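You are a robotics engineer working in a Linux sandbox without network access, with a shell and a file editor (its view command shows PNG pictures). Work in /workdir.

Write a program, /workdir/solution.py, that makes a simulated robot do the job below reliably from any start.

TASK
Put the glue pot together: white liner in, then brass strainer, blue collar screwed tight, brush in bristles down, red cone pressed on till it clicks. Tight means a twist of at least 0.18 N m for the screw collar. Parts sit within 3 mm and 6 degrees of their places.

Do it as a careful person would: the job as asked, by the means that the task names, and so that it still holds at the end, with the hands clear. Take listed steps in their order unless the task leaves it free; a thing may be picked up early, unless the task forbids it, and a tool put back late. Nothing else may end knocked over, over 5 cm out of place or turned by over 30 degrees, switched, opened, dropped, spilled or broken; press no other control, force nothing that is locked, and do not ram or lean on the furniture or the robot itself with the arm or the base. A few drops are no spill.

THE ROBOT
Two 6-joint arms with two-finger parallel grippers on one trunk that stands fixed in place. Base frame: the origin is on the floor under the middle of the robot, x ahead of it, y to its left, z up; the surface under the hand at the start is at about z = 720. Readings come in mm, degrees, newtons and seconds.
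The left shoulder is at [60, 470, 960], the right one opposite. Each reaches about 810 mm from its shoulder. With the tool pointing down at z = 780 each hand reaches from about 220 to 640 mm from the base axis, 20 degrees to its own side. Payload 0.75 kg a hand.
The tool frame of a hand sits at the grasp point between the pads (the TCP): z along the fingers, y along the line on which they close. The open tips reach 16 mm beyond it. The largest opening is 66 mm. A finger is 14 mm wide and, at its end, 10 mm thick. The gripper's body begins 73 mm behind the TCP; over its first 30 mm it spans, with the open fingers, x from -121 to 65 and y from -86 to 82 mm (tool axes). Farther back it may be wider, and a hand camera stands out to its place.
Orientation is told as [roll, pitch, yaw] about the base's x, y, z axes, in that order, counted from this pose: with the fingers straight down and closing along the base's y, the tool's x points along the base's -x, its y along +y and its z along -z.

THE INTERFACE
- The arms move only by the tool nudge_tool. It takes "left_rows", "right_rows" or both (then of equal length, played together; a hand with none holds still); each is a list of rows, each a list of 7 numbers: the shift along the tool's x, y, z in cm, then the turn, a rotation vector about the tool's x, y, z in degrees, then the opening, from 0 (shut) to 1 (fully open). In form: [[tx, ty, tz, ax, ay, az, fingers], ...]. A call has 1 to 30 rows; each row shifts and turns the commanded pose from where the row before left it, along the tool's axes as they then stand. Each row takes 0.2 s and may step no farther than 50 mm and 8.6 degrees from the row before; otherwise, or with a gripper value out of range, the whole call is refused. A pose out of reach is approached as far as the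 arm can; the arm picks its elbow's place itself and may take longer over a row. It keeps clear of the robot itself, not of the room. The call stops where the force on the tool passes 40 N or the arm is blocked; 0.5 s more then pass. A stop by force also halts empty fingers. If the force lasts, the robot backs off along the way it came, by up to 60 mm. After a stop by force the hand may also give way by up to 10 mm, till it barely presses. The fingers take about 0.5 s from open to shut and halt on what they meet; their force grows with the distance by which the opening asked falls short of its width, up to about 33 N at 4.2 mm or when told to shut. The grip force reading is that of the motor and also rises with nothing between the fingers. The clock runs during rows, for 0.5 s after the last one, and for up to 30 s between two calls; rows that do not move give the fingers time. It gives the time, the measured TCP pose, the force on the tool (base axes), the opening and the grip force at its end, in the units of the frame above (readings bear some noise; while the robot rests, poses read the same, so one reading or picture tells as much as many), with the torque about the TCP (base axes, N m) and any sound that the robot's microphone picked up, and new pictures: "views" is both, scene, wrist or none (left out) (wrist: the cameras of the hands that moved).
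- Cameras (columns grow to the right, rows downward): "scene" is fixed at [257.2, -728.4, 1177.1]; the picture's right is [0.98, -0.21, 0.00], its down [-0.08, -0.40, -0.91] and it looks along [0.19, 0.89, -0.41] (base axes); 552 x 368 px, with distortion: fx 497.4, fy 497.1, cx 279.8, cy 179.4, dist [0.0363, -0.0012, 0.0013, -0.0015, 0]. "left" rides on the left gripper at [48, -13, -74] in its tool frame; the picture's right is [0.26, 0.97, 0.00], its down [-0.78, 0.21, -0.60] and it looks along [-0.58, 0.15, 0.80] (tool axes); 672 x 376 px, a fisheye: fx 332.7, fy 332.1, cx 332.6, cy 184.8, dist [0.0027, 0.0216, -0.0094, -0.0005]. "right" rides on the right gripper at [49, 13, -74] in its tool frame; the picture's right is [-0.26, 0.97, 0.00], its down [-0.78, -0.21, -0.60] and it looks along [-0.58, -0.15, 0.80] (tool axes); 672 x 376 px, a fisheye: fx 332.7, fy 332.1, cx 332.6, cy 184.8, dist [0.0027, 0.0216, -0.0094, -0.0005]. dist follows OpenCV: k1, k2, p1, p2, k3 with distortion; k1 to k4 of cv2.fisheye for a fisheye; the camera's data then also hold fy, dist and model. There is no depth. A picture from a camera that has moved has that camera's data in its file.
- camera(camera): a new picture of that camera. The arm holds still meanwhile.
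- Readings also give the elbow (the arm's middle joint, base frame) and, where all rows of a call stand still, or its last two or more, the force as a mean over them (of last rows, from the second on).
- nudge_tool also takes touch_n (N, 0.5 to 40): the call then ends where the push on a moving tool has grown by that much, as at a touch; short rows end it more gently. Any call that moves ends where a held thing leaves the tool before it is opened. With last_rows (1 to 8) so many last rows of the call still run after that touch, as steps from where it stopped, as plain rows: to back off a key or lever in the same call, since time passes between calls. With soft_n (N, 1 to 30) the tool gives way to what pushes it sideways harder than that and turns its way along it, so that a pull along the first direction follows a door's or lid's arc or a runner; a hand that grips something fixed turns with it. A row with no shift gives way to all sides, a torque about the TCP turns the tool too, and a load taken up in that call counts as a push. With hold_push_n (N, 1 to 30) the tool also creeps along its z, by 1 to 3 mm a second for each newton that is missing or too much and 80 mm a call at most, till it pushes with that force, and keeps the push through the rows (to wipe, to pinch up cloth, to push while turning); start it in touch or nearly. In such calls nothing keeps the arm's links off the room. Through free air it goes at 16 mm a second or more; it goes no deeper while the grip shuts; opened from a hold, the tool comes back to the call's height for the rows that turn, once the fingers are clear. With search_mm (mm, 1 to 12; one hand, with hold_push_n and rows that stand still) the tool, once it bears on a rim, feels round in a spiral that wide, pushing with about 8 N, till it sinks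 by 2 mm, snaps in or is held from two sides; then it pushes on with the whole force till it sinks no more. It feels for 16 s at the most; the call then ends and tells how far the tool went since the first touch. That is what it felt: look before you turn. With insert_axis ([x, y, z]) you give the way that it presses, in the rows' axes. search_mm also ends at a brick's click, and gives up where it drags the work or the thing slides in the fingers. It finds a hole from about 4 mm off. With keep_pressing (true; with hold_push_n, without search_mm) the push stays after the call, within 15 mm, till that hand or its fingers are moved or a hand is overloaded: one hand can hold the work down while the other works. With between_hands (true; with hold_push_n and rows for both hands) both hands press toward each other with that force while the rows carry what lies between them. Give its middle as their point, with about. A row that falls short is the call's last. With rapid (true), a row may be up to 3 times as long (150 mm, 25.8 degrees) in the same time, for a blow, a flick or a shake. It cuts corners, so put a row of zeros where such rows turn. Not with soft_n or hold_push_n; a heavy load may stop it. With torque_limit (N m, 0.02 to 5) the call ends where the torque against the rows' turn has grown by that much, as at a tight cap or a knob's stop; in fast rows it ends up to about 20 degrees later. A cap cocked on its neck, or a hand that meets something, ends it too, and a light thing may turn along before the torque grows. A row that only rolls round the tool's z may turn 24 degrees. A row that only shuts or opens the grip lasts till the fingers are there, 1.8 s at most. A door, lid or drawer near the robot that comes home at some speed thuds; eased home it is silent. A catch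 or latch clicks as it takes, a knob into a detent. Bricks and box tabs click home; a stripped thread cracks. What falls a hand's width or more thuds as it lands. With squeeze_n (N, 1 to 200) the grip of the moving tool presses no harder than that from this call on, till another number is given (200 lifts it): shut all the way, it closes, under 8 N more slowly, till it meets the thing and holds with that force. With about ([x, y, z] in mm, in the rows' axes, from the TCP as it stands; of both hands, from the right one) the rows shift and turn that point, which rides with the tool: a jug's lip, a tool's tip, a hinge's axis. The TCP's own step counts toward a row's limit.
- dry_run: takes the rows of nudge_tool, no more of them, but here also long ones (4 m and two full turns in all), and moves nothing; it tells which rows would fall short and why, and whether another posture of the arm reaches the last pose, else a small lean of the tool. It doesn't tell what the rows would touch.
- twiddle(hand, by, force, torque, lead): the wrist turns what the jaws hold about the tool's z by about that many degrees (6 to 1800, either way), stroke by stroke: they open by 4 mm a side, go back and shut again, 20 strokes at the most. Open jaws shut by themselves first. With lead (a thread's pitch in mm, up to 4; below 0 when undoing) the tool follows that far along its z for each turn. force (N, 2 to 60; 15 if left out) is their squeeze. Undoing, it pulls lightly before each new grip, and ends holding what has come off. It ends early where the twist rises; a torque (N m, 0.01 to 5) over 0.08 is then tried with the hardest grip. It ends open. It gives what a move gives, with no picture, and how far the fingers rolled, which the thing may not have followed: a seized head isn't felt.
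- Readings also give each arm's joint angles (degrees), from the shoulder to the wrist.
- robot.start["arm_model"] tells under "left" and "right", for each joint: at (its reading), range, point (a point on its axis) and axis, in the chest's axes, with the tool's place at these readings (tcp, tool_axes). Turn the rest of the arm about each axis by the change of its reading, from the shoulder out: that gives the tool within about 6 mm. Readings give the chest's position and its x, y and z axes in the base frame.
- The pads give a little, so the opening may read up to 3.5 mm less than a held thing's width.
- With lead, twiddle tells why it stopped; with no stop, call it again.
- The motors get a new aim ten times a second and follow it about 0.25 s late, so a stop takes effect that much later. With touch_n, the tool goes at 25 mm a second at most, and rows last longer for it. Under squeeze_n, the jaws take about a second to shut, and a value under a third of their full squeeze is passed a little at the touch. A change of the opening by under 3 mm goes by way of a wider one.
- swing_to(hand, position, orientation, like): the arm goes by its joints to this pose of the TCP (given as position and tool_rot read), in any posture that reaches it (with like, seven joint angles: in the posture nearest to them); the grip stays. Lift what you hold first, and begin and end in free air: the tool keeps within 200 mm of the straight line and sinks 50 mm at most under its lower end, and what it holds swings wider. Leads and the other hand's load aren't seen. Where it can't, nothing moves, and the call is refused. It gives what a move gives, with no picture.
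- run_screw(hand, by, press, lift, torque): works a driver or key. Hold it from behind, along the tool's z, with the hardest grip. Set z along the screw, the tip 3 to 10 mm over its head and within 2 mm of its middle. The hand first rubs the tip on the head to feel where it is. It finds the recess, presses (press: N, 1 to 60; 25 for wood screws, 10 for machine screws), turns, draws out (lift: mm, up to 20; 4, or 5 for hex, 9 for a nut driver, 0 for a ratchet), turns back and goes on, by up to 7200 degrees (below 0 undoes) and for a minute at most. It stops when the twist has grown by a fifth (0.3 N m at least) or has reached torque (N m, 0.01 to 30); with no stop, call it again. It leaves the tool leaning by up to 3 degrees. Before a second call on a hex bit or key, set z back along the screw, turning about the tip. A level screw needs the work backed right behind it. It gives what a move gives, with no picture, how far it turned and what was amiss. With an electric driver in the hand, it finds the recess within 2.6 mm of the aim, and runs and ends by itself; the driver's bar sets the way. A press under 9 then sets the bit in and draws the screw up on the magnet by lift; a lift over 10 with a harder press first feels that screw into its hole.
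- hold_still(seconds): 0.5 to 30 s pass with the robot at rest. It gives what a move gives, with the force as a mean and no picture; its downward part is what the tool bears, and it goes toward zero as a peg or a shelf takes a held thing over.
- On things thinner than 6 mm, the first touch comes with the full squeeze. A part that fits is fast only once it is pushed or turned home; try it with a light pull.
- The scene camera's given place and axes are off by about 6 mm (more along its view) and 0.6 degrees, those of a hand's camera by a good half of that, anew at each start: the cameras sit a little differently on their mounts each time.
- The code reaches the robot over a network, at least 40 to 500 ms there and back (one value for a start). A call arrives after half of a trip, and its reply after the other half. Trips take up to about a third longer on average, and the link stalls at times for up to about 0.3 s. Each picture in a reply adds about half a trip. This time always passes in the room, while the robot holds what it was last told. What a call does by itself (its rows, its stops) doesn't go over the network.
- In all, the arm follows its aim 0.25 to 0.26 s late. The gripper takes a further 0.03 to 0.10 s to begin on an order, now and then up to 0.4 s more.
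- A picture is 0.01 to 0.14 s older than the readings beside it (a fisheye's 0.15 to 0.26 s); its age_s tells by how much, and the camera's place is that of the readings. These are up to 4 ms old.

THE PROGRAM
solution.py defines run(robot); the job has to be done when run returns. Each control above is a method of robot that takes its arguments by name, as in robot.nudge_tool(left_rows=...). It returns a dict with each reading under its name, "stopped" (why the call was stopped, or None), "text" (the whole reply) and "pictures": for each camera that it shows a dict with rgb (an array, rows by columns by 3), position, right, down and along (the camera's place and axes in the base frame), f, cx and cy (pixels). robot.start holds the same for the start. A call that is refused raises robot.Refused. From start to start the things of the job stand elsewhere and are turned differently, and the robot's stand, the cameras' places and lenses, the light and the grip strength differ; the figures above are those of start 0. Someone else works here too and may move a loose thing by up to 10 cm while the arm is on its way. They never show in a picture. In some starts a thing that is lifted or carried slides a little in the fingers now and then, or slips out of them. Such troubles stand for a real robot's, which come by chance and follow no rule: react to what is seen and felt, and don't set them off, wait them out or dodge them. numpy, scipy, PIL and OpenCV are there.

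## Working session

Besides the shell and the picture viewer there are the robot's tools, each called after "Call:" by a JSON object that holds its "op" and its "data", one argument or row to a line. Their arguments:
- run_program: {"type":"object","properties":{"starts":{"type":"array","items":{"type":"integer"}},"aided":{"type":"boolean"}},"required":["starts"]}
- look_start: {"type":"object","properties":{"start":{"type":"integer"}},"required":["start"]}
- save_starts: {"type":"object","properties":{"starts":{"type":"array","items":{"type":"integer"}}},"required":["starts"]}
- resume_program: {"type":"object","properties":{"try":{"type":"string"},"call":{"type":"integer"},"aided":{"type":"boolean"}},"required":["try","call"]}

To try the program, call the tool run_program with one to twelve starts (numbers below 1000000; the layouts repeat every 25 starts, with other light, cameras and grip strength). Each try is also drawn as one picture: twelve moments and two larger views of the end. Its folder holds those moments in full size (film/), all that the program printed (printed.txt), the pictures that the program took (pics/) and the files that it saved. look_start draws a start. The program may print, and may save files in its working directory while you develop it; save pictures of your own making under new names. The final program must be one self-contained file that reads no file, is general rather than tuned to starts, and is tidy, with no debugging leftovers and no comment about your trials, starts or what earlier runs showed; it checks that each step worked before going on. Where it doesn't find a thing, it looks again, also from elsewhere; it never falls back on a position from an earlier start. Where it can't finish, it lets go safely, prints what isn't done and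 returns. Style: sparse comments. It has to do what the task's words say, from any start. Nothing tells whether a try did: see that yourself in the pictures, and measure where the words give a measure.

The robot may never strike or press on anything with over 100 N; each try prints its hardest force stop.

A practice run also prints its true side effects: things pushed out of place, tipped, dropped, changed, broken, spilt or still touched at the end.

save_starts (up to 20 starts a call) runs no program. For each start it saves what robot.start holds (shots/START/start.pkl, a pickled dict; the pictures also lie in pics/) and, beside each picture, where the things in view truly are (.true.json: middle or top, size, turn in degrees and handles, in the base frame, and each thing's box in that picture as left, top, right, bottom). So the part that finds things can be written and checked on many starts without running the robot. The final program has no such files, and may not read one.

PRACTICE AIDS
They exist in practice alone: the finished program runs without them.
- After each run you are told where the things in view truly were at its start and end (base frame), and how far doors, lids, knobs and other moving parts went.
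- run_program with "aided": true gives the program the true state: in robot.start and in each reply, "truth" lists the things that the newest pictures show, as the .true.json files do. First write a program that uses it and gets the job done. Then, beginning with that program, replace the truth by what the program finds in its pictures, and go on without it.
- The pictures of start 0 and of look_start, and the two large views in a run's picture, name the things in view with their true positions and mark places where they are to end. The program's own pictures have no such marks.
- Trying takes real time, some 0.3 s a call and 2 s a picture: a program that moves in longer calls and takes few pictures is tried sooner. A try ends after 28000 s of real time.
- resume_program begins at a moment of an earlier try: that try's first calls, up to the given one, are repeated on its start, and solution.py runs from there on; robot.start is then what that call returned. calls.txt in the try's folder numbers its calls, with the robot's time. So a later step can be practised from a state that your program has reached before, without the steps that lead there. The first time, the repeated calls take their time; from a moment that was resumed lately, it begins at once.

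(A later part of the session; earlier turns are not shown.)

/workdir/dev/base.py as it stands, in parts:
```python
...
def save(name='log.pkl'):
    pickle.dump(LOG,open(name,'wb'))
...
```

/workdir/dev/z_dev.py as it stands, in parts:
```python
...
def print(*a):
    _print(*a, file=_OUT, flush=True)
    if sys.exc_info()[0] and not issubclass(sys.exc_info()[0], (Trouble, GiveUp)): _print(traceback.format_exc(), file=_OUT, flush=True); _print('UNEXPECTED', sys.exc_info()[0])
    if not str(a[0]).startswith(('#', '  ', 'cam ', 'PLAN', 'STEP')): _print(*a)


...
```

Call:
{"op": "run_program", "data": {
  "starts": [192,193,194,195,196,197,198,199,200,201,202,203]
}}

```text
start 192: the program ran to its end; ended at 541 s after 183 calls; force stops 0; side effects: none; picture: runs/049_start192/film.png
truly, at the start (base frame, mm): glue pot middle [404.0, 51.0, 759.0], turned 147.0 degrees; liner middle [541.0, 159.0, 755.0], turned 2.0 degrees; strainer middle [479.0, 231.0, 755.0], turned 173.0 degrees; pot brush middle [483.0, -95.0, 777.0], turned 174.0 degrees; screw collar middle [378.0, -185.0, 740.0], turned 40.0 degrees; cone cap middle [529.0, -167.0, 748.0], turned 60.0 degrees; brush holder middle [542.0, 40.0, 749.0], turned -90.0 degrees; gluer switch middle [632.0, 305.0, 831.0], turned to -45.0 degrees (shut -45.0, open 45.0); belt switch middle [632.0, 362.0, 831.0], turned to -45.0 degrees (shut -45.0, open 45.0)
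truly, at the end (base frame, mm): glue pot middle [405.0, 50.0, 759.0], turned 147.0 degrees; screw collar middle [405.0, 50.0, 810.0], turned -107.0 degrees; cone cap middle [405.0, 50.0, 849.0], turned 91.0 degrees; belt switch middle [632.0, 362.0, 831.0], turned to -45.0 degrees (shut -45.0, open 45.0); belt speed dial middle [632.0, 419.0, 831.0], turned to -45.0 degrees (shut -45.0, open 45.0); gluer switch middle [632.0, 305.0, 831.0], turned to -45.0 degrees (shut -45.0, open 45.0); heater switch middle [632.0, 476.0, 831.0], turned to -45.0 degrees (shut -45.0, open 45.0); temperature dial middle [632.0, 533.0, 831.0], turned to 0.0 degrees (shut -45.0, open 45.0)
truly, parts that move: gluer switch turns from -45 (shut) to 45 (open) degrees: -45 at the start, -45 to -45 on the way, -45 at the end; belt switch turns from -45 (shut) to 45 (open) degrees: -45 at the start, -45 to -45 on the way, -45 at the end; belt speed dial turns from -45 (shut) to 45 (open) degrees: -45 at the start, -45 to -45 on the way, -45 at the end; heater switch turns from -45 (shut) to 45 (open) degrees: -45 at the start, -45 to -45 on the way, -45 at the end; temperature dial turns from -45 (shut) to 45 (open) degrees: 0 at the start, 0 to 0 on the way, 0 at the end
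The glue pot is put together.

start 193: the program ran to its end; ended at 568 s after 201 calls; force stops 0; side effects: none; picture: runs/049_start193/film.png
truly, at the start (base frame, mm): glue pot middle [544.0, -97.0, 759.0], turned -109.0 degrees; liner middle [530.0, 134.0, 755.0], turned -128.0 degrees; strainer middle [410.0, 9.0, 755.0], turned -63.0 degrees; pot brush middle [353.0, 91.0, 777.0], turned 51.0 degrees; screw collar middle [433.0, 181.0, 740.0], turned 146.0 degrees; cone cap middle [413.0, -143.0, 748.0], turned -103.0 degrees; brush holder middle [542.0, 40.0, 749.0], turned -90.0 degrees; gluer switch middle [632.0, 305.0, 831.0], turned to -45.0 degrees (shut -45.0, open 45.0); belt switch middle [632.0, 362.0, 831.0], turned to -45.0 degrees (shut -45.0, open 45.0)
truly, at the end (base frame, mm): glue pot middle [519.0, -121.0, 759.0], turned -109.0 degrees; screw collar middle [519.0, -121.0, 810.0], turned 129.0 degrees; cone cap middle [519.0, -121.0, 849.0], turned -114.0 degrees; belt switch middle [632.0, 362.0, 831.0], turned to -45.0 degrees (shut -45.0, open 45.0); belt speed dial middle [632.0, 419.0, 831.0], turned to -45.0 degrees (shut -45.0, open 45.0); gluer switch middle [632.0, 305.0, 831.0], turned to -45.0 degrees (shut -45.0, open 45.0); heater switch middle [632.0, 476.0, 831.0], turned to -45.0 degrees (shut -45.0, open 45.0); temperature dial middle [632.0, 533.0, 831.0], turned to 0.0 degrees (shut -45.0, open 45.0)
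truly, parts that move: gluer switch turns from -45 (shut) to 45 (open) degrees: -45 at the start, -45 to -45 on the way, -45 at the end; belt switch turns from -45 (shut) to 45 (open) degrees: -45 at the start, -45 to -45 on the way, -45 at the end; belt speed dial turns from -45 (shut) to 45 (open) degrees: -45 at the start, -45 to -45 on the way, -45 at the end; heater switch turns from -45 (shut) to 45 (open) degrees: -45 at the start, -45 to -45 on the way, -45 at the end; temperature dial turns from -45 (shut) to 45 (open) degrees: 0 at the start, 0 to 0 on the way, 0 at the end
The glue pot is put together.

start 194: the program ran to its end; ended at 650 s after 220 calls; force stops 0; side effects: none; picture: runs/049_start194/film.png
truly, at the start (base frame, mm): glue pot middle [497.0, -56.0, 759.0], turned -83.0 degrees; liner middle [491.0, 95.0, 755.0], turned -174.0 degrees; strainer middle [537.0, 187.0, 755.0], turned 119.0 degrees; pot brush middle [641.0, -119.0, 777.0], turned -94.0 degrees; screw collar middle [522.0, -190.0, 740.0], turned -61.0 degrees; cone cap middle [630.0, -266.0, 748.0], turned -70.0 degrees
truly, at the end (base frame, mm): glue pot middle [484.0, -61.0, 759.0], turned -91.0 degrees; screw collar middle [484.0, -61.0, 810.0], turned -102.0 degrees; cone cap middle [484.0, -61.0, 849.0], turned -35.0 degrees; heater switch middle [732.0, 376.0, 831.0], turned to -45.0 degrees (shut -45.0, open 45.0); belt speed dial middle [732.0, 319.0, 831.0], turned to -45.0 degrees (shut -45.0, open 45.0); temperature dial middle [732.0, 433.0, 831.0], turned to 0.0 degrees (shut -45.0, open 45.0); belt switch middle [732.0, 262.0, 831.0], turned to -45.0 degrees (shut -45.0, open 45.0); gluer switch middle [732.0, 205.0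, 831.0], turned to -45.0 degrees (shut -45.0, open 45.0)
truly, parts that move: gluer switch turns from -45 (shut) to 45 (open) degrees: -45 at the start, -45 to -45 on the way, -45 at the end; belt switch turns from -45 (shut) to 45 (open) degrees: -45 at the start, -45 to -45 on the way, -45 at the end; belt speed dial turns from -45 (shut) to 45 (open) degrees: -45 at the start, -45 to -45 on the way, -45 at the end; heater switch turns from -45 (shut) to 45 (open) degrees: -45 at the start, -45 to -45 on the way, -45 at the end; temperature dial turns from -45 (shut) to 45 (open) degrees: 0 at the start, 0 to 0 on the way, 0 at the end
With the strainer: the strainer has moved.
With the cone: the cone has moved.
The glue pot is put together.

start 195: the program ran to its end; ended at 535 s after 204 calls; force stops 0; side effects: none; picture: runs/049_start195/film.png
truly, at the start (base frame, mm): glue pot middle [370.0, 140.0, 759.0], turned -90.0 degrees; liner middle [377.0, 294.0, 755.0], turned 59.0 degrees; strainer middle [367.0, 379.0, 755.0], turned 37.0 degrees; pot brush middle [351.0, -74.0, 777.0], turned -73.0 degrees; screw collar middle [328.0, 19.0, 740.0], turned -18.0 degrees; cone cap middle [498.0, -3.0, 748.0], turned -39.0 degrees; belt switch middle [582.0, 462.0, 831.0], turned to -45.0 degrees (shut -45.0, open 45.0); belt speed dial middle [582.0, 519.0, 831.0], turned to -45.0 degrees (shut -45.0, open 45.0); gluer switch middle [582.0, 405.0, 831.0], turned to -45.0 degrees (shut -45.0, open 45.0); brush holder middle [492.0, 140.0, 749.0], turned -90.0 degrees; heater switch middle [582.0, 576.0, 831.0], turned to -45.0 degrees (shut -45.0, open 45.0); temperature dial middle [582.0, 633.0, 831.0], turned to 0.0 degrees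 (shut -45.0, open 45.0)
truly, at the end (base frame, mm): glue pot middle [370.0, 140.0, 759.0], turned -90.0 degrees; screw collar middle [370.0, 140.0, 810.0], turned 42.0 degrees; cone cap middle [370.0, 140.0, 849.0], turned -57.0 degrees; belt switch middle [582.0, 462.0, 831.0], turned to -45.0 degrees (shut -45.0, open 45.0); gluer switch middle [582.0, 405.0, 831.0], turned to -45.0 degrees (shut -45.0, open 45.0); belt speed dial middle [582.0, 519.0, 831.0], turned to -45.0 degrees (shut -45.0, open 45.0); heater switch middle [582.0, 576.0, 831.0], turned to -45.0 degrees (shut -45.0, open 45.0); temperature dial middle [582.0, 633.0, 831.0], turned to 0.0 degrees (shut -45.0, open 45.0); brush holder middle [492.0, 140.0, 749.0], turned -90.0 degrees
truly, parts that move: belt switch turns from -45 (shut) to 45 (open) degrees: -45 at the start, -45 to -45 on the way, -45 at the end; belt speed dial turns from -45 (shut) to 45 (open) degrees: -45 at the start, -45 to -45 on the way, -45 at the end; gluer switch turns from -45 (shut) to 45 (open) degrees: -45 at the start, -45 to -45 on the way, -45 at the end; heater switch turns from -45 (shut) to 45 (open) degrees: -45 at the start, -45 to -45 on the way, -45 at the end; temperature dial turns from -45 (shut) to 45 (open) degrees: 0 at the start, 0 to 0 on the way, 0 at the end
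With the liner: the liner has moved.
The glue pot is put together.

start 196: the program ran to its end; ended at 520 s after 187 calls; force stops 0; side effects: none; picture: runs/049_start196/film.png
truly, at the start (base frame, mm): glue pot middle [424.0, 27.0, 759.0], turned -89.0 degrees; liner middle [481.0, 216.0, 755.0], turned 94.0 degrees; strainer middle [366.0, 173.0, 755.0], turned -38.0 degrees; pot brush middle [528.0, -188.0, 777.0], turned 155.0 degrees; screw collar middle [395.0, -172.0, 740.0], turned -162.0 degrees; cone cap middle [538.0, 95.0, 748.0], turned -110.0 degrees; gluer switch middle [632.0, 255.0, 831.0], turned to -45.0 degrees (shut -45.0, open 45.0); belt switch middle [632.0, 312.0, 831.0], turned to -45.0 degrees (shut -45.0, open 45.0); belt speed dial middle [632.0, 369.0, 831.0], turned to -45.0 degrees (shut -45.0, open 45.0); brush holder middle [542.0, -10.0, 749.0], turned -90.0 degrees; heater switch middle [632.0, 426.0, 831.0], turned to -45.0 degrees (shut -45.0, open 45.0); temperature dial middle [632.0, 483.0, 831.0], turned to 0.0 degrees (shut -45.0, open 45.0)
truly, at the end (base frame, mm): glue pot middle [424.0, 26.0, 759.0], turned -89.0 degrees; screw collar middle [424.0, 26.0, 810.0], turned -150.0 degrees; cone cap middle [424.0, 26.0, 849.0], turned -99.0 degrees; belt speed dial middle [632.0, 369.0, 831.0], turned to -45.0 degrees (shut -45.0, open 45.0); heater switch middle [632.0, 426.0, 831.0], turned to -45.0 degrees (shut -45.0, open 45.0); belt switch middle [632.0, 312.0, 831.0], turned to -45.0 degrees (shut -45.0, open 45.0); temperature dial middle [632.0, 483.0, 831.0], turned to 0.0 degrees (shut -45.0, open 45.0); gluer switch middle [632.0, 255.0, 831.0], turned to -45.0 degrees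 (shut -45.0, open 45.0)
truly, parts that move: gluer switch turns from -45 (shut) to 45 (open) degrees: -45 at the start, -45 to -45 on the way, -45 at the end; belt switch turns from -45 (shut) to 45 (open) degrees: -45 at the start, -45 to -45 on the way, -45 at the end; belt speed dial turns from -45 (shut) to 45 (open) degrees: -45 at the start, -45 to -45 on the way, -45 at the end; heater switch turns from -45 (shut) to 45 (open) degrees: -45 at the start, -45 to -45 on the way, -45 at the end; temperature dial turns from -45 (shut) to 45 (open) degrees: 0 at the start, 0 to 0 on the way, 0 at the end
The glue pot is put together.

start 197: the program ran to its end; ended at 484 s after 184 calls; force stops 0; side effects: none; picture: runs/049_start197/film.png
truly, at the start (base frame, mm): glue pot middle [383.0, 62.0, 759.0], turned -87.0 degrees; liner middle [341.0, 206.0, 755.0], turned -20.0 degrees; strainer middle [469.0, 296.0, 755.0], turned -73.0 degrees; pot brush middle [307.0, -47.0, 777.0], turned -176.0 degrees; screw collar middle [375.0, -101.0, 740.0], turned 179.0 degrees; cone cap middle [430.0, 178.0, 748.0], turned 120.0 degrees; gluer switch middle [582.0, 355.0, 831.0], turned to -45.0 degrees (shut -45.0, open 45.0); belt switch middle [582.0, 412.0, 831.0], turned to -45.0 degrees (shut -45.0, open 45.0); belt speed dial middle [582.0, 469.0, 831.0], turned to -45.0 degrees (shut -45.0, open 45.0); brush holder middle [492.0, 90.0, 749.0], turned -90.0 degrees; temperature dial middle [582.0, 583.0, 831.0], turned to 0.0 degrees (shut -45.0, open 45.0)
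truly, at the end (base frame, mm): glue pot middle [384.0, 62.0, 759.0], turned -87.0 degrees; screw collar middle [384.0, 62.0, 810.0], turned 141.0 degrees; cone cap middle [384.0, 62.0, 849.0], turned 39.0 degrees; gluer switch middle [582.0, 355.0, 831.0], turned to -45.0 degrees (shut -45.0, open 45.0); belt switch middle [582.0, 412.0, 831.0], turned to -45.0 degrees (shut -45.0, open 45.0); belt speed dial middle [582.0, 469.0, 831.0], turned to -45.0 degrees (shut -45.0, open 45.0); heater switch middle [582.0, 526.0, 831.0], turned to -45.0 degrees (shut -45.0, open 45.0); temperature dial middle [582.0, 583.0, 831.0], turned to 0.0 degrees (shut -45.0, open 45.0); brush holder middle [492.0, 90.0, 749.0], turned -90.0 degrees
truly, parts that move: gluer switch turns from -45 (shut) to 45 (open) degrees: -45 at the start, -45 to -45 on the way, -45 at the end; belt switch turns from -45 (shut) to 45 (open) degrees: -45 at the start, -45 to -45 on the way, -45 at the end; belt speed dial turns from -45 (shut) to 45 (open) degrees: -45 at the start, -45 to -45 on the way, -45 at the end; temperature dial turns from -45 (shut) to 45 (open) degrees: 0 at the start, 0 to 0 on the way, 0 at the end; heater switch turns from -45 (shut) to 45 (open) degrees: -45 at the start, -45 to -45 on the way, -45 at the end
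The glue pot is put together.

start 198: the program ran to its end; ended at 516 s after 183 calls; force stops 0; side effects: none; picture: runs/049_start198/film.png
truly, at the start (base frame, mm): glue pot middle [362.0, -104.0, 759.0], turned 4.0 degrees; liner middle [306.0, 129.0, 755.0], turned 140.0 degrees; strainer middle [429.0, 44.0, 755.0], turned -106.0 degrees; pot brush middle [470.0, -278.0, 777.0], turned -54.0 degrees; screw collar middle [341.0, -264.0, 740.0], turned -38.0 degrees; cone cap middle [473.0, -186.0, 748.0], turned 178.0 degrees; brush holder middle [492.0, -60.0, 749.0], turned -90.0 degrees; gluer switch middle [582.0, 205.0, 831.0], turned to -45.0 degrees (shut -45.0, open 45.0); belt switch middle [582.0, 262.0, 831.0], turned to -45.0 degrees (shut -45.0, open 45.0)
truly, at the end (base frame, mm): glue pot middle [363.0, -106.0, 759.0], turned 5.0 degrees; screw collar middle [363.0, -106.0, 810.0], turned -36.0 degrees; cone cap middle [363.0, -106.0, 849.0], turned -143.0 degrees; heater switch middle [582.0, 376.0, 831.0], turned to -45.0 degrees (shut -45.0, open 45.0); belt speed dial middle [582.0, 319.0, 831.0], turned to -45.0 degrees (shut -45.0, open 45.0); temperature dial middle [582.0, 433.0, 831.0], turned to 0.0 degrees (shut -45.0, open 45.0); belt switch middle [582.0, 262.0, 831.0], turned to -45.0 degrees (shut -45.0, open 45.0); gluer switch middle [582.0, 205.0, 831.0], turned to -45.0 degrees (shut -45.0, open 45.0); brush holder middle [492.0, -60.0, 749.0], turned -90.0 degrees
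truly, parts that move: gluer switch turns from -45 (shut) to 45 (open) degrees: -45 at the start, -45 to -45 on the way, -45 at the end; belt switch turns from -45 (shut) to 45 (open) degrees: -45 at the start, -45 to -45 on the way, -45 at the end; heater switch turns from -45 (shut) to 45 (open) degrees: -45 at the start, -45 to -45 on the way, -45 at the end; temperature dial turns from -45 (shut) to 45 (open) degrees: 0 at the start, 0 to 0 on the way, 0 at the end; belt speed dial turns from -45 (shut) to 45 (open) degrees: -45 at the start, -45 to -45 on the way, -45 at the end
The glue pot is put together.

start 199: the program ran to its end; ended at 506 s after 181 calls; force stops 0; side effects: none; picture: runs/049_start199/film.png
truly, at the start (base frame, mm): glue pot middle [465.0, -72.0, 759.0], turned -85.0 degrees; liner middle [494.0, 154.0, 755.0], turned 82.0 degrees; strainer middle [517.0, 51.0, 755.0], turned -72.0 degrees; pot brush middle [590.0, 113.0, 777.0], turned -55.0 degrees; screw collar middle [425.0, 54.0, 740.0], turned 10.0 degrees; cone cap middle [432.0, -181.0, 748.0], turned 7.0 degrees; gluer switch middle [682.0, 205.0, 831.0], turned to -45.0 degrees (shut -45.0, open 45.0); belt switch middle [682.0, 262.0, 831.0], turned to -45.0 degrees (shut -45.0, open 45.0); belt speed dial middle [682.0, 319.0, 831.0], turned to -45.0 degrees (shut -45.0, open 45.0); heater switch middle [682.0, 376.0, 831.0], turned to -45.0 degrees (shut -45.0, open 45.0); brush holder middle [592.0, -60.0, 749.0], turned -90.0 degrees; temperature dial middle [682.0, 433.0, 831.0], turned to 0.0 degrees (shut -45.0, open 45.0)
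truly, at the end (base frame, mm): glue pot middle [466.0, -72.0, 759.0], turned -85.0 degrees; screw collar middle [466.0, -72.0, 810.0], turned -28.0 degrees; cone cap middle [466.0, -72.0, 849.0], turned 7.0 degrees; heater switch middle [682.0, 376.0, 831.0], turned to -45.0 degrees (shut -45.0, open 45.0); belt speed dial middle [682.0, 319.0, 831.0], turned to -45.0 degrees (shut -45.0, open 45.0); temperature dial middle [682.0, 433.0, 831.0], turned to 0.0 degrees (shut -45.0, open 45.0); belt switch middle [682.0, 262.0, 831.0], turned to -45.0 degrees (shut -45.0, open 45.0); gluer switch middle [682.0, 205.0, 831.0], turned to -45.0 degrees (shut -45.0, open 45.0)
truly, parts that move: gluer switch turns from -45 (shut) to 45 (open) degrees: -45 at the start, -45 to -45 on the way, -45 at the end; belt switch turns from -45 (shut) to 45 (open) degrees: -45 at the start, -45 to -45 on the way, -45 at the end; belt speed dial turns from -45 (shut) to 45 (open) degrees: -45 at the start, -45 to -45 on the way, -45 at the end; heater switch turns from -45 (shut) to 45 (open) degrees: -45 at the start, -45 to -45 on the way, -45 at the end; temperature dial turns from -45 (shut) to 45 (open) degrees: 0 at the start, 0 to 0 on the way, 0 at the end
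The glue pot is put together.

start 200: the program ran to its end; ended at 554 s after 186 calls; force stops 0; side effects: none; picture: runs/049_start200/film.png
truly, at the start (base frame, mm): glue pot middle [457.0, -91.0, 759.0], turned -86.0 degrees; liner middle [526.0, 185.0, 755.0], turned -6.0 degrees; strainer middle [539.0, 60.0, 755.0], turned -27.0 degrees; pot brush middle [414.0, 47.0, 777.0], turned 87.0 degrees; screw collar middle [444.0, -239.0, 740.0], turned 71.0 degrees; cone cap middle [533.0, -221.0, 748.0], turned 46.0 degrees; gluer switch middle [682.0, 205.0, 831.0], turned to -45.0 degrees (shut -45.0, open 45.0); belt switch middle [682.0, 262.0, 831.0], turned to -45.0 degrees (shut -45.0, open 45.0); brush holder middle [592.0, -60.0, 749.0], turned -90.0 degrees; belt speed dial middle [682.0, 319.0, 831.0], turned to -45.0 degrees (shut -45.0, open 45.0); heater switch middle [682.0, 376.0, 831.0], turned to -45.0 degrees (shut -45.0, open 45.0)
truly, at the end (base frame, mm): glue pot middle [457.0, -90.0, 759.0], turned -86.0 degrees; screw collar middle [457.0, -90.0, 810.0], turned -22.0 degrees; cone cap middle [457.0, -90.0, 849.0], turned 56.0 degrees; heater switch middle [682.0, 376.0, 831.0], turned to -45.0 degrees (shut -45.0, open 45.0); belt speed dial middle [682.0, 319.0, 831.0], turned to -45.0 degrees (shut -45.0, open 45.0); temperature dial middle [682.0, 433.0, 831.0], turned to 0.0 degrees (shut -45.0, open 45.0); belt switch middle [682.0, 262.0, 831.0], turned to -45.0 degrees (shut -45.0, open 45.0); gluer switch middle [682.0, 205.0, 831.0], turned to -45.0 degrees (shut -45.0, open 45.0)
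truly, parts that move: gluer switch turns from -45 (shut) to 45 (open) degrees: -45 at the start, -45 to -45 on the way, -45 at the end; belt switch turns from -45 (shut) to 45 (open) degrees: -45 at the start, -45 to -45 on the way, -45 at the end; belt speed dial turns from -45 (shut) to 45 (open) degrees: -45 at the start, -45 to -45 on the way, -45 at the end; heater switch turns from -45 (shut) to 45 (open) degrees: -45 at the start, -45 to -45 on the way, -45 at the end; temperature dial turns from -45 (shut) to 45 (open) degrees: 0 at the start, 0 to 0 on the way, 0 at the end
With the collar: the collar has swung in the fingers.
The glue pot is put together.

start 201: the program ran to its end; ended at 548 s after 188 calls; force stops 0; side effects: none; picture: runs/049_start201/film.png
truly, at the start (base frame, mm): glue pot middle [359.0, 35.0, 759.0], turned -81.0 degrees; liner middle [495.0, 143.0, 755.0], turned -8.0 degrees; strainer middle [436.0, 223.0, 755.0], turned -126.0 degrees; pot brush middle [329.0, -109.0, 777.0], turned -15.0 degrees; screw collar middle [492.0, -49.0, 740.0], turned -70.0 degrees; cone cap middle [403.0, -137.0, 748.0], turned -76.0 degrees; gluer switch middle [582.0, 305.0, 831.0], turned to -45.0 degrees (shut -45.0, open 45.0); belt switch middle [582.0, 362.0, 831.0], turned to -45.0 degrees (shut -45.0, open 45.0); belt speed dial middle [582.0, 419.0, 831.0], turned to -45.0 degrees (shut -45.0, open 45.0); brush holder middle [492.0, 40.0, 749.0], turned -90.0 degrees; heater switch middle [582.0, 476.0, 831.0], turned to -45.0 degrees (shut -45.0, open 45.0); temperature dial middle [582.0, 533.0, 831.0], turned to 0.0 degrees (shut -45.0, open 45.0)
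truly, at the end (base frame, mm): glue pot middle [360.0, 34.0, 759.0], turned -81.0 degrees; screw collar middle [360.0, 34.0, 810.0], turned -68.0 degrees; cone cap middle [360.0, 34.0, 849.0], turned -67.0 degrees; belt switch middle [582.0, 362.0, 831.0], turned to -45.0 degrees (shut -45.0, open 45.0); belt speed dial middle [582.0, 419.0, 831.0], turned to -45.0 degrees (shut -45.0, open 45.0); gluer switch middle [582.0, 305.0, 831.0], turned to -45.0 degrees (shut -45.0, open 45.0); heater switch middle [582.0, 476.0, 831.0], turned to -45.0 degrees (shut -45.0, open 45.0); temperature dial middle [582.0, 533.0, 831.0], turned to 0.0 degrees (shut -45.0, open 45.0); brush holder middle [492.0, 40.0, 749.0], turned -90.0 degrees
truly, parts that move: gluer switch turns from -45 (shut) to 45 (open) degrees: -45 at the start, -45 to -45 on the way, -45 at the end; belt switch turns from -45 (shut) to 45 (open) degrees: -45 at the start, -45 to -45 on the way, -45 at the end; belt speed dial turns from -45 (shut) to 45 (open) degrees: -45 at the start, -45 to -45 on the way, -45 at the end; heater switch turns from -45 (shut) to 45 (open) degrees: -45 at the start, -45 to -45 on the way, -45 at the end; temperature dial turns from -45 (shut) to 45 (open) degrees: 0 at the start, 0 to 0 on the way, 0 at the end
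With the liner: the liner has moved.
The glue pot is put together.

start 202: the program ran to its end; ended at 521 s after 188 calls; force stops 0; side effects: none; picture: runs/049_start202/film.png
truly, at the start (base frame, mm): glue pot middle [405.0, 96.0, 759.0], turned -83.0 degrees; liner middle [423.0, 252.0, 755.0], turned -162.0 degrees; strainer middle [554.0, 238.0, 755.0], turned 107.0 degrees; pot brush middle [557.0, -102.0, 777.0], turned 17.0 degrees; screw collar middle [464.0, -112.0, 740.0], turned 29.0 degrees; cone cap middle [456.0, -12.0, 748.0], turned 99.0 degrees; brush holder middle [542.0, 90.0, 749.0], turned -90.0 degrees; gluer switch middle [632.0, 355.0, 831.0], turned to -45.0 degrees (shut -45.0, open 45.0); belt switch middle [632.0, 412.0, 831.0], turned to -45.0 degrees (shut -45.0, open 45.0); belt speed dial middle [632.0, 469.0, 831.0], turned to -45.0 degrees (shut -45.0, open 45.0)
truly, at the end (base frame, mm): glue pot middle [406.0, 96.0, 759.0], turned -83.0 degrees; screw collar middle [406.0, 96.0, 810.0], turned 70.0 degrees; cone cap middle [406.0, 96.0, 849.0], turned 80.0 degrees; belt switch middle [632.0, 412.0, 831.0], turned to -45.0 degrees (shut -45.0, open 45.0); gluer switch middle [632.0, 355.0, 831.0], turned to -45.0 degrees (shut -45.0, open 45.0); belt speed dial middle [632.0, 469.0, 831.0], turned to -45.0 degrees (shut -45.0, open 45.0); heater switch middle [632.0, 526.0, 831.0], turned to -45.0 degrees (shut -45.0, open 45.0); temperature dial middle [632.0, 583.0, 831.0], turned to 0.0 degrees (shut -45.0, open 45.0); brush holder middle [542.0, 90.0, 749.0], turned -90.0 degrees
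truly, parts that move: gluer switch turns from -45 (shut) to 45 (open) degrees: -45 at the start, -45 to -45 on the way, -45 at the end; belt switch turns from -45 (shut) to 45 (open) degrees: -45 at the start, -45 to -45 on the way, -45 at the end; belt speed dial turns from -45 (shut) to 45 (open) degrees: -45 at the start, -45 to -45 on the way, -45 at the end; heater switch turns from -45 (shut) to 45 (open) degrees: -45 at the start, -45 to -45 on the way, -45 at the end; temperature dial turns from -45 (shut) to 45 (open) degrees: 0 at the start, 0 to 0 on the way, 0 at the end
The glue pot is put together.

start 203: the program ran to its end; ended at 613 s after 198 calls; force stops 0; side effects: none; picture: runs/049_start203/film.png
truly, at the start (base frame, mm): glue pot middle [439.0, 89.0, 759.0], turned -92.0 degrees; liner middle [553.0, 174.0, 755.0], turned 32.0 degrees; strainer middle [445.0, 262.0, 755.0], turned 71.0 degrees; pot brush middle [545.0, -3.0, 777.0], turned 176.0 degrees; screw collar middle [407.0, -29.0, 740.0], turned -132.0 degrees; cone cap middle [506.0, -96.0, 748.0], turned -58.0 degrees; gluer switch middle [682.0, 355.0, 831.0], turned to -45.0 degrees (shut -45.0, open 45.0); belt switch middle [682.0, 412.0, 831.0], turned to -45.0 degrees (shut -45.0, open 45.0); brush holder middle [592.0, 90.0, 749.0], turned -90.0 degrees; belt speed dial middle [682.0, 469.0, 831.0], turned to -45.0 degrees (shut -45.0, open 45.0); heater switch middle [682.0, 526.0, 831.0], turned to -45.0 degrees (shut -45.0, open 45.0); temperature dial middle [682.0, 583.0, 831.0], turned to 0.0 degrees (shut -45.0, open 45.0)
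truly, at the end (base frame, mm): glue pot middle [440.0, 89.0, 759.0], turned -92.0 degrees; screw collar middle [440.0, 89.0, 810.0], turned -121.0 degrees; cone cap middle [440.0, 89.0, 849.0], turned 17.0 degrees; belt switch middle [682.0, 412.0, 831.0], turned to -45.0 degrees (shut -45.0, open 45.0); gluer switch middle [682.0, 355.0, 831.0], turned to -45.0 degrees (shut -45.0, open 45.0); belt speed dial middle [682.0, 469.0, 831.0], turned to -45.0 degrees (shut -45.0, open 45.0); heater switch middle [682.0, 526.0, 831.0], turned to -45.0 degrees (shut -45.0, open 45.0); temperature dial middle [682.0, 583.0, 831.0], turned to 0.0 degrees (shut -45.0, open 45.0)
truly, parts that move: gluer switch turns from -45 (shut) to 45 (open) degrees: -45 at the start, -45 to -45 on the way, -45 at the end; belt switch turns from -45 (shut) to 45 (open) degrees: -45 at the start, -45 to -45 on the way, -45 at the end; belt speed dial turns from -45 (shut) to 45 (open) degrees: -45 at the start, -45 to -45 on the way, -45 at the end; heater switch turns from -45 (shut) to 45 (open) degrees: -45 at the start, -45 to -45 on the way, -45 at the end; temperature dial turns from -45 (shut) to 45 (open) degrees: 0 at the start, 0 to 0 on the way, 0 at the end
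With the strainer: stopped in row 10 (left hand): the held thing left the tool; the commanded pose is now the measured one.
The glue pot is put together.
```

```bash
cd /workdir && ls runs/049_start192 runs/049_start192/film && python3 -c "
from PIL import Image
im=Image.open('runs/049_start192/film.png'); print(im.size)"; for s in 192 193 194 195 196 197 198 199 200 201 202 203; do echo -n "$s: "; grep -ci "snap" runs/049_start$s/calls.txt; done; head -c 1500 runs/049_start192/calls.txt
```

```text
runs/049_start192:
calls.txt
film
film.png
pics
printed.txt
solution.py

runs/049_start192/film:
00_0s.png
01_30s.png
02_57s.png
03_86s.png
04_116s.png
05_142s.png
06_191s.png
07_231s.png
08_296s.png
09_378s.png
10_447s.png
11_541s.png
(1280, 1000)
192: 0
193: 0
194: 0
195: 0
196: 0
197: 0
198: 0
199: 0
200: 0
201: 0
202: 0
203: 0
1 8.1 s nudge_tool
2 9.1 s nudge_tool
3 13.0 s nudge_tool
4 14.0 s nudge_tool
5 24.6 s nudge_tool
6 25.6 s nudge_tool
7 29.8 s nudge_tool
8 30.8 s nudge_tool
9 34.7 s nudge_tool
10 35.7 s nudge_tool
11 46.2 s nudge_tool
12 47.1 s nudge_tool
13 57.3 s nudge_tool
14 58.3 s nudge_tool
15 61.3 s nudge_tool
16 62.2 s nudge_tool
17 64.8 s nudge_tool
18 65.7 s nudge_tool
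19 67.2 s nudge_tool
20 69.0 s nudge_tool
21 71.0 s nudge_tool
22 72.0 s nudge_tool
23 78.0 s nudge_tool
24 79.0 s nudge_tool
25 83.1 s nudge_tool
26 85.7 s nudge_tool
27 88.5 s nudge_tool
28 91.1 s nudge_tool
29 92.0 s nudge_tool
30 100.1 s nudge_tool
31 103.5 s nudge_tool
32 104.4 s nudge_tool
33 107.4 s nudge_tool
34 109.7 s nudge_tool
35 110.6 s nudge_tool
36 116.3 s nudge_tool
37 117.3 s nudge_tool
38 120.0 s nudge_tool
39 122.6 s nudge_tool
40 125.2 s nudge_tool
41 126.2 s nudge_tool
42 128.5 s nudge_tool
43 129.6 s nudge_tool
44 130.9 s nudge_tool
45 132.8 s nudge_tool
46 134.7 s nudge_tool
47 135.7 s nudge_tool
48 141.7 s nudge_tool
49 142.6 s nudge_tool
50 146.5 s nudge_tool
51 149.1 s nudge_tool
52 151.9 s nudge_tool
53 154.4 s nudge_tool
54 155.4 s nudge_tool
55 163.0 s nudge_tool
56 163.9 s nudge_tool
57 166.6 s nudge_tool
58 168.6 s nudge_tool
59 169.6 s nudge_tool
60 178.9 s nudge_tool
61 185.8 s nudge_tool
62 186.9 s nudge_tool
63 187.9 s nudge_tool
64 191.3 s nudge_tool
65 192.3 s nudge_tool
66 195.4 s nudge_tool
67 196.3 s nudge_tool
68 197.8 s nudge_tool
69 199.2 s nudge_tool
70 201.2 s nudge_tool
```

View /workdir/runs/049_start203/film.png

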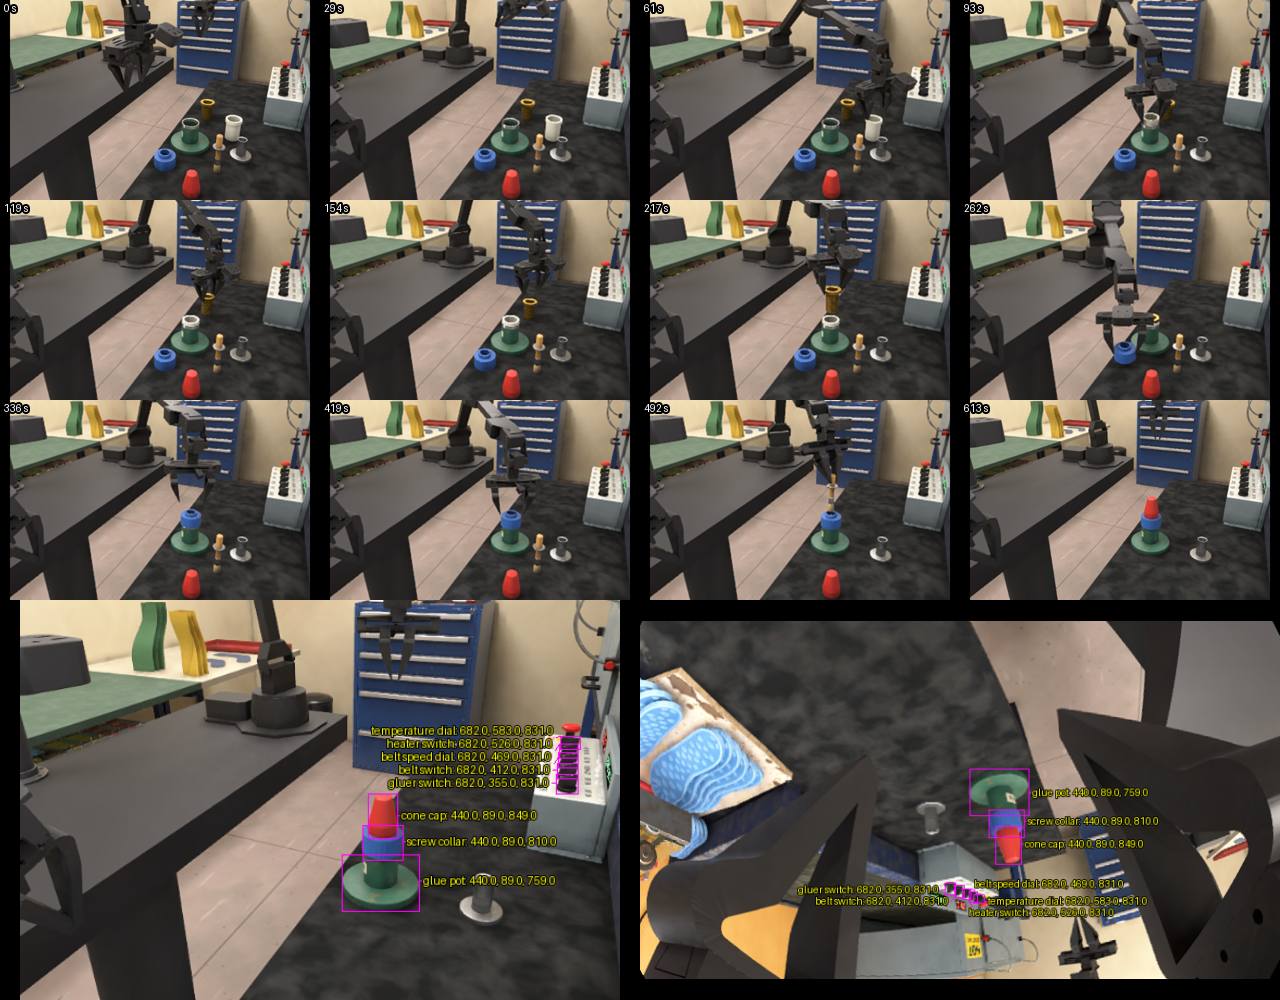

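```bash
cd /workdir && python3 -c "
from PIL import Image, ImageDraw
import glob
W,H=460,307
m=Image.new('RGB',(W*4,H*3))
for i,s in enumerate(range(192,204)):
    f=sorted(glob.glob(f'runs/049_start{s}/film/*.png'))[-1]
    im=Image.open(f).convert('RGB').resize((W,H)); ImageDraw.Draw(im).text((4,4),str(s),fill='yellow')
    m.paste(im,(i%4*W,i//4*H))
m.save('ends_049.png')
"; sed -n 1,330p solution.py
```

```text
"""Assembles the glue pot: liner, strainer, screw collar, brush and cone cap.

All parts are turned shapes. Their outlines are fitted to the pictures, and one Kalman
filter draws from these fits both the places of the parts and the errors of arms and cameras.
Units: mm, degrees, newtons.
"""
import re
from collections import namedtuple
from contextlib import suppress
from copy import copy
from functools import reduce
from itertools import combinations, product

import cv2
import numpy as np
from scipy import ndimage
from scipy.spatial import ConvexHull, cKDTree

TABLE = 720.0
RAD = np.pi / 180
UP = np.array([0.0, 0.0, 1.0])
DOWN = np.diag([-1.0, 1.0, -1.0])
HANDS = ("left", "right")


class Trouble(Exception):
    """A step has failed, but may be tried again."""


class NoWay(Trouble):
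    """Going by what has been seen so far, there is no way to do a step with this thing."""

    def __init__(self, reason, thing):
        super().__init__(reason)
        self.thing = thing


class GiveUp(Exception):
    """The job cannot be finished."""


def other(hand):
    return HANDS[hand == "left"]


def rot(vector):
    return cv2.Rodrigues(np.asarray(vector, float) * RAD)[0]


def rotvec(matrix):
    skew = np.array([matrix[2, 1] - matrix[1, 2], matrix[0, 2] - matrix[2, 0], matrix[1, 0] - matrix[0, 1]]) / 2
    if np.trace(matrix) > 2.99:
        return skew / RAD
    return cv2.Rodrigues(matrix)[0].ravel() / RAD


def squared_up(matrix):
    u, _, vt = np.linalg.svd(np.asarray(matrix, float))
    return u @ vt


def unit(vector):
    return vector / (np.linalg.norm(vector, axis=-1, keepdims=True) + 1e-12)


def angle(a, b):
    return np.arccos(np.clip(unit(a) @ unit(b), -1, 1)) / RAD


def bearing(vector):
    return np.arctan2(vector[1], vector[0]) / RAD


def square_to(vector):
    return np.linalg.svd(vector[None])[2][1:]


def turn_onto(a, b):
    return rot(unit(np.cross(a, b)) * angle(a, b))


def axes_along(axis, side):
    across = unit(side - (side @ axis) * axis)
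    return np.column_stack([np.cross(across, axis), across, axis])


def carried(offset):
    """Maps a small shift and turn at one point to those at a point this far from it."""
    out = np.eye(6)
    out[:3, 3:] = np.cross(np.eye(3), offset).T * RAD
    return out


def turned(matrix):
    return np.kron(np.eye(2), matrix)


def spaced(count):
    return (np.arange(count) + 0.5) / count


def in_batches(function, rows):
    """Applies the function to some rows at a time, which keeps its arrays small."""
    return np.concatenate([function(batch) for batch in np.array_split(rows, 1 + len(rows) // 1500)])


class Shape:
    """A turned part. Profile rows: radius, height, whether that circle shows. Slope: of its axis when it lies."""

    def __init__(self, profile, patches, slope=0):
        table = np.array(profile, float)
        self.r, self.z, self.shows = table[:, 0], table[:, 1], table[:, 2] > 0
        self.radius, self.height = self.r.max(), self.z.max()
        self.patches, self.slope = np.array(patches, float), slope
        steps = set(zip(np.maximum(self.r[1:], self.r[:-1]), np.maximum(self.z[1:], self.z[:-1])))
        self.bulk = np.array([a for a in steps if not any(b != a and b[0] >= a[0] and b[1] >= a[1] for b in steps)]).T
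        self.hull = np.array([[r * np.cos(phi), r * np.sin(phi), z] for r, top in self.bulk.T
                              for z in (0, top / 2, top) for phi in 2 * np.pi * spaced(12)])

    def lying(self, heading):
        return rot([0, 0, heading]) @ rot([0, 90 - self.slope, 0])

    def resting(self, place, frame):
        """Where the foot is when the part rests with these axes on the place."""
        axis = frame[:, 2]
        return place - axis * [1, 1, 0] * self.height / 2 + (self.r * np.hypot(*axis[:2]) - self.z * axis[2]).max() * UP

    def hides(self, points, eye):
        """Which of the points (in the part's frame) the part hides from the eye."""
        ray = unit(eye - points)
        (x, y, z), (dx, dy, dz) = points.T[:, :, None], ray.T[:, :, None]
        r0, r1, z0, z1 = self.r[:-1], self.r[1:], self.z[:-1], self.z[1:]
        flat = z0 == z1
        t = (z0[flat] - z) / np.where(np.abs(dz) < 1e-9, 1e-9, dz)
        r = np.hypot(x + t * dx, y + t * dy)
        hidden = ((t > 0.8) & ((r - r0[flat]) * (r - r1[flat]) < 0)).any(1)
        r0, r1, z0, z1 = r0[~flat], r1[~flat], z0[~flat], z1[~flat]
        slope = (r1 - r0) / (z1 - z0)
        r = r0 + slope * (z - z0) - 0.15 * np.sign(z1 - z0)
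        a = dx * dx + dy * dy - (slope * dz) ** 2 + 1e-12
        b = x * dx + y * dy - r * slope * dz
        disc = b * b - a * (x * x + y * y - r * r)
        for sign in (-1, 1):
            t = (sign * np.sqrt(np.abs(disc)) - b) / a
            hidden |= ((disc > 0) & (t > 0.8) & ((z + t * dz - z0) * (z + t * dz - z1) < 0)).any(1)
        return hidden

    def outline(self, eye, step):
        """Points and tangents of the rims and flanks that show from the eye."""
        points, tangents = [], []
        for r, z in zip(self.r[self.shows], self.z[self.shows]):
            phi = 2 * np.pi * spaced(max(12, int(2 * np.pi * r / step)))
            points.append(np.c_[r * np.cos(phi), r * np.sin(phi), np.full(len(phi), z)])
            tangents.append(np.c_[-np.sin(phi), np.cos(phi), np.zeros(len(phi))])
        for r0, r1, z0, z1 in zip(self.r, self.r[1:], self.z, self.z[1:]):
            if z1 - z0 < 4:
                continue
            ratio = (r0 + (r1 - r0) * (eye[2] - z0) / (z1 - z0)) / (np.hypot(*eye[:2]) + 1e-9)
            if abs(ratio) >= 1:
                continue
            share = spaced(max(1, int(0.8 * (z1 - z0) / step)))[:, None]
            for phi in np.arctan2(eye[1], eye[0]) + np.array([-1, 1]) * np.arccos(ratio):
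                low, high = (np.array([r * np.cos(phi), r * np.sin(phi), z]) for r, z in ((r0, z0), (r1, z1)))
                points.append(low + share * (high - low))
                tangents.append(np.tile(unit(high - low), (len(share), 1)))
        points, tangents = np.vstack(points), np.vstack(tangents)
        seen = ~self.hides(points, eye)
        return points[seen], tangents[seen]

    def distance(self, points):
        """How far the points (in the part's frame) are from the part, taken as solid from its foot up."""
        r, z = np.hypot(points[..., :1], points[..., 1:2]), points[..., 2:]
        gaps = np.stack([r - self.bulk[0], np.maximum(z - self.bulk[1], -z)])
        return (np.linalg.norm(np.maximum(gaps, 0), axis=0) + np.minimum(gaps.max(0), 0)).min(-1)

    def skin(self, azimuth, grown=0.0):
        """Points on the coloured patches that face the azimuth, or beside the flanks if grown."""
        r, z = self.patches.T
        turns = np.array([-90, 90] if grown else [-55, -25, 0, 25, 55]) * RAD
        phi = np.asarray(azimuth)[..., None] + np.repeat(turns, len(r))
        r, z = np.tile(r + grown, len(turns)), np.tile(z, len(turns))
        return np.stack([r * np.cos(phi), r * np.sin(phi), z + 0 * phi], -1)


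SHAPES = {
    "pot": Shape([(0, 0, 0), (58.5, 0, 1), (58.5, 12.6, 1), (25.8, 12.6, 1), (26, 67.2, 1), (26, 77, 1),
                  (22.7, 77, 1), (22.7, 10, 0), (0, 10, 0)],
                 [(54, 12.6), (46, 12.6), (36, 12.6), (26, 22), (26, 60)]),
    "liner": Shape([(0, 0, 0), (22.2, 2, 1), (22.2, 60.5, 0), (25.4, 60.5, 1), (25.4, 70.4, 1), (19, 70.4, 1),
                    (19, 3, 0), (0, 3, 0)],
                   [(22, 10), (22, 25), (22, 40), (25, 65), (22, 70.4)], slope=3),
    "strainer": Shape([(0, 0, 0), (18.5, 2, 1), (18.5, 61.4, 0), (24.8, 61.4, 1), (24.8, 69.4, 1),
                       (16.8, 69.4, 1), (16.8, 3, 0), (0, 3, 0)],
                      [(18, 10), (18, 25), (18, 40), (24.5, 65), (21, 69.4)], slope=6),
    "collar": Shape([(0, 25, 0), (12.1, 25, 1), (26.6, 25, 0), (26.6, 0, 1), (29.6, 0, 1), (29.6, 29.7, 1),
                     (17.3, 29.7, 1), (17.3, 38.5, 0), (16.3, 39.6, 1), (12.1, 39.6, 1), (12.1, 26, 0), (0, 26, 0)],
                    [(29, 7), (29, 20), (26, 29.7), (21, 29.7), (15, 39.6)]),
    "brush": Shape([(0, 0, 0), (8.6, 2.5, 1), (8.6, 21, 0), (7.6, 21, 0), (7.6, 40, 0), (6.7, 40, 0), (6.7, 78.5, 0),
                    (15.4, 78.5, 0), (15.4, 80.5, 1), (7.9, 80.5, 1), (7.9, 110.5, 0), (6.5, 113.5, 1), (0, 113.5, 0)],
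                   [(8, 10), (6.5, 50), (7.5, 92), (7.5, 104), (3, 113.5)], slope=5),
    "cone": Shape([(0, 16, 0), (17.6, 16, 0), (17.6, 0, 1), (21, 0, 1), (21, 16, 0), (12.4, 56, 1), (0, 56, 0)],
                  [(21, 7), (20, 20), (17, 34), (14, 48), (6, 56)], slope=-12),
    "holder": Shape([(0, 0, 0), (29.6, 0, 0), (29.6, 6.2, 1), (13.3, 6.2, 1), (13.3, 57.6, 1), (11.2, 57.6, 1),
                     (11.2, 6, 0), (0, 6, 0)],
                    [(27, 6.2), (23, 6.2), (18, 6.2), (13, 25), (13, 45)]),
}


class Solid:
    """A convex piece of the hand, in the tool frame. A finger's piece has a side and moves with the opening."""

    def __init__(self, corners, side=0):
        corners = np.array(corners, float) * [1, side or 1, 1]
        self.way = np.array([0, side / 2, 0])
        self.planes = np.unique(ConvexHull(corners).equations.round(6), axis=0)
        self.points = np.vstack([np.linspace(a, b, 2 + int(np.linalg.norm(b - a) / 18))
                                 for a, b in combinations(corners, 2) if np.isclose(a, b, atol=20).any()])

    def hides(self, points, eye, opening):
        height = (points - opening * self.way) @ self.planes[:, :3].T + self.planes[:, 3]
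        rate = (eye - points) @ self.planes[:, :3].T
        crossing = -height / np.where(np.abs(rate) < 1e-9, 1e-9, rate)
        enters = np.where(rate < 0, crossing, 0).max(1)
        return np.maximum(enters, 0) < np.where(rate >= 0, crossing, 1).min(1)


FINGER_TIP = np.array([3.0, 0.0, 10.0])
FINGER_EDGE = np.array([[16.8, 19.7, -25], [8.6, 1.9, 16], [8.6, 0.1, 16], [-1.2, 0.1, 16], [-18.5, 4.7, -35]])
BLADE = [[9.4, -0.4, 16.8], [9.4, 2.6, 16.8], [-2, -0.4, 16.8], [-2, 2.6, 16.8],
         [25, 5, -55], [24, 34, -55], [-26, 6, -55], [-26, 34, -55]]
KNUCKLE = [[x, y, z] for x, z in ((20, -36), (31, -47), (33, -62), (20, -75), (0, -55)) for y in (4, 37)]
FINGERS = [Solid(corners, side) for corners in (BLADE, KNUCKLE) for side in (-1, 1)]
BODY = [Solid(list(product(*spans))) for spans in (
    ((-42, 36), (-87, 87), (-104, -70)),  # rail
    ((30, 66), (-28, 28), (-92, -60)),  # camera
    ((-123, -25), (-28, 28), (-150, -85)),  # bracket
    ((-32, 32), (-34, 34), (-230, -100)))]  # wrist


def hand_points(opening):
    return np.vstack([solid.points + opening * solid.way for solid in FINGERS + BODY])


class Chain:
    """The six joints of one arm."""
    USED = [0, 1, 3, 4, 5, 6]

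    def __init__(self, model, chest):
        self.rest = np.array(model["at"])[self.USED]
        self.points = np.array(model["point"])[self.USED] + chest
        self.axes = unit(np.array(model["axis"])[self.USED])
        self.limits = np.array(model["range"])[self.USED]
        self.tcp = np.array(model["tcp"]) + chest
        self.frame = squared_up(np.array(model["tool_axes"]).T)
        self.shoulder = self.points[1]
        self.wrist = (self.points[4] - self.tcp) @ self.frame
        self.links = np.linalg.norm(np.diff(self.points[[1, 2, 4]], axis=0), axis=1)
        self.senses = np.round([self.axes[0, 2], 1, 1, self.axes[3] @ unit(self.points[4] - self.points[2]),
                                1, self.axes[5] @ self.frame[:, 2]])
        self.zero = self.rest[:3] - self.arm_angles(self.points[4])

    def forward(self, q):
        """The tool's position and axes, and how each joint shifts and turns them."""
        turn, shift, axes, points = np.eye(3), np.zeros(3), [], []
        for axis, point, change in zip(self.axes, self.points, q - self.rest):
            axes.append(turn @ axis)
            points.append(turn @ point + shift)
            step = rot(axis * change)
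            shift = shift + turn @ (point - step @ point)
            turn = turn @ step
        position, axes = turn @ self.tcp + shift, np.array(axes)
        return position, turn @ self.frame, np.vstack([np.cross(axes, position - points).T * RAD, axes.T])

    def inverse(self, position, frame, q):
        """Joint angles near q for the pose, and by how much they miss it."""
        q = np.array(q, float)
        for _ in range(40):
            at, axes, jacobian = self.forward(q)
            miss = np.r_[position - at, rotvec(frame @ axes.T)]
            if np.abs(miss).max() < 2e-3:
                break
            step = np.linalg.solve(jacobian.T @ jacobian + 1e-3 * np.eye(6), jacobian.T @ miss)
            q += step * min(1, 15 / np.abs(step).max())
        return q, np.abs(miss).max()

    def arm_angles(self, wrist):
        """The first three joints for this place of the wrist, but for a constant."""
        (x, y, z), (upper, fore) = wrist - self.shoulder, self.links
        span = np.clip(np.linalg.norm([x, y, z]), 50, upper + fore - 0.1)
        lift = np.arctan2(z, np.hypot(x, y)) + np.arccos((upper ** 2 + span ** 2 - fore ** 2) / (2 * upper * span))
        bend = np.arccos((upper ** 2 + fore ** 2 - span ** 2) / (2 * upper * fore))
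        return np.array([np.arctan2(y, x), -lift, -bend]) / RAD * self.senses[:3]

    def posture(self, position, frame):
        """Rough joint angles for the pose, with the elbow up and the forearm rolled least."""
        q = np.zeros(6)
        q[:3] = self.zero + self.arm_angles(position + frame @ self.wrist)
        turns = [rot(axis * change) for axis, change in zip(self.axes, q - self.rest)]
        m = (reduce(np.matmul, turns) @ self.frame).T @ frame
        sense = np.sign(m[0, 2] + 1e-9)
        q[3:] = np.array([np.arctan2(sense * m[1, 2], sense * m[0, 2]), sense * np.arccos(np.clip(m[2, 2], -1, 1)),
                          np.arctan2(sense * m[2, 1], -sense * m[2, 0])]) / RAD * self.senses[3:]
        return q

    def room(self, path):
        """How near the joints come to their ends along the path."""
        return np.min([path - self.limits[:, 0], self.limits[:, 1] - path])

    def stretch(self, position, frame):
        return np.linalg.norm(position + frame @ self.wrist - self.shoulder)

    def weight_moments(self, q):
        _, frame, jacobian = self.forward(q)
        return -(carried(frame @ [0, 0, -110]) @ jacobian)[2] / RAD / 300


def tool_frame(angles):
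    roll, pitch, yaw = angles
    return rot([0, 0, yaw]) @ rot([0, pitch, 0]) @ rot([roll, 0, 0]) @ DOWN


def ramp(value, low, high):
    return np.clip((value - low) / (high - low), 0, 1)


class View:
    """One picture, with the best known place of its camera."""

    def __init__(self, camera, picture):
        self.camera = camera
```

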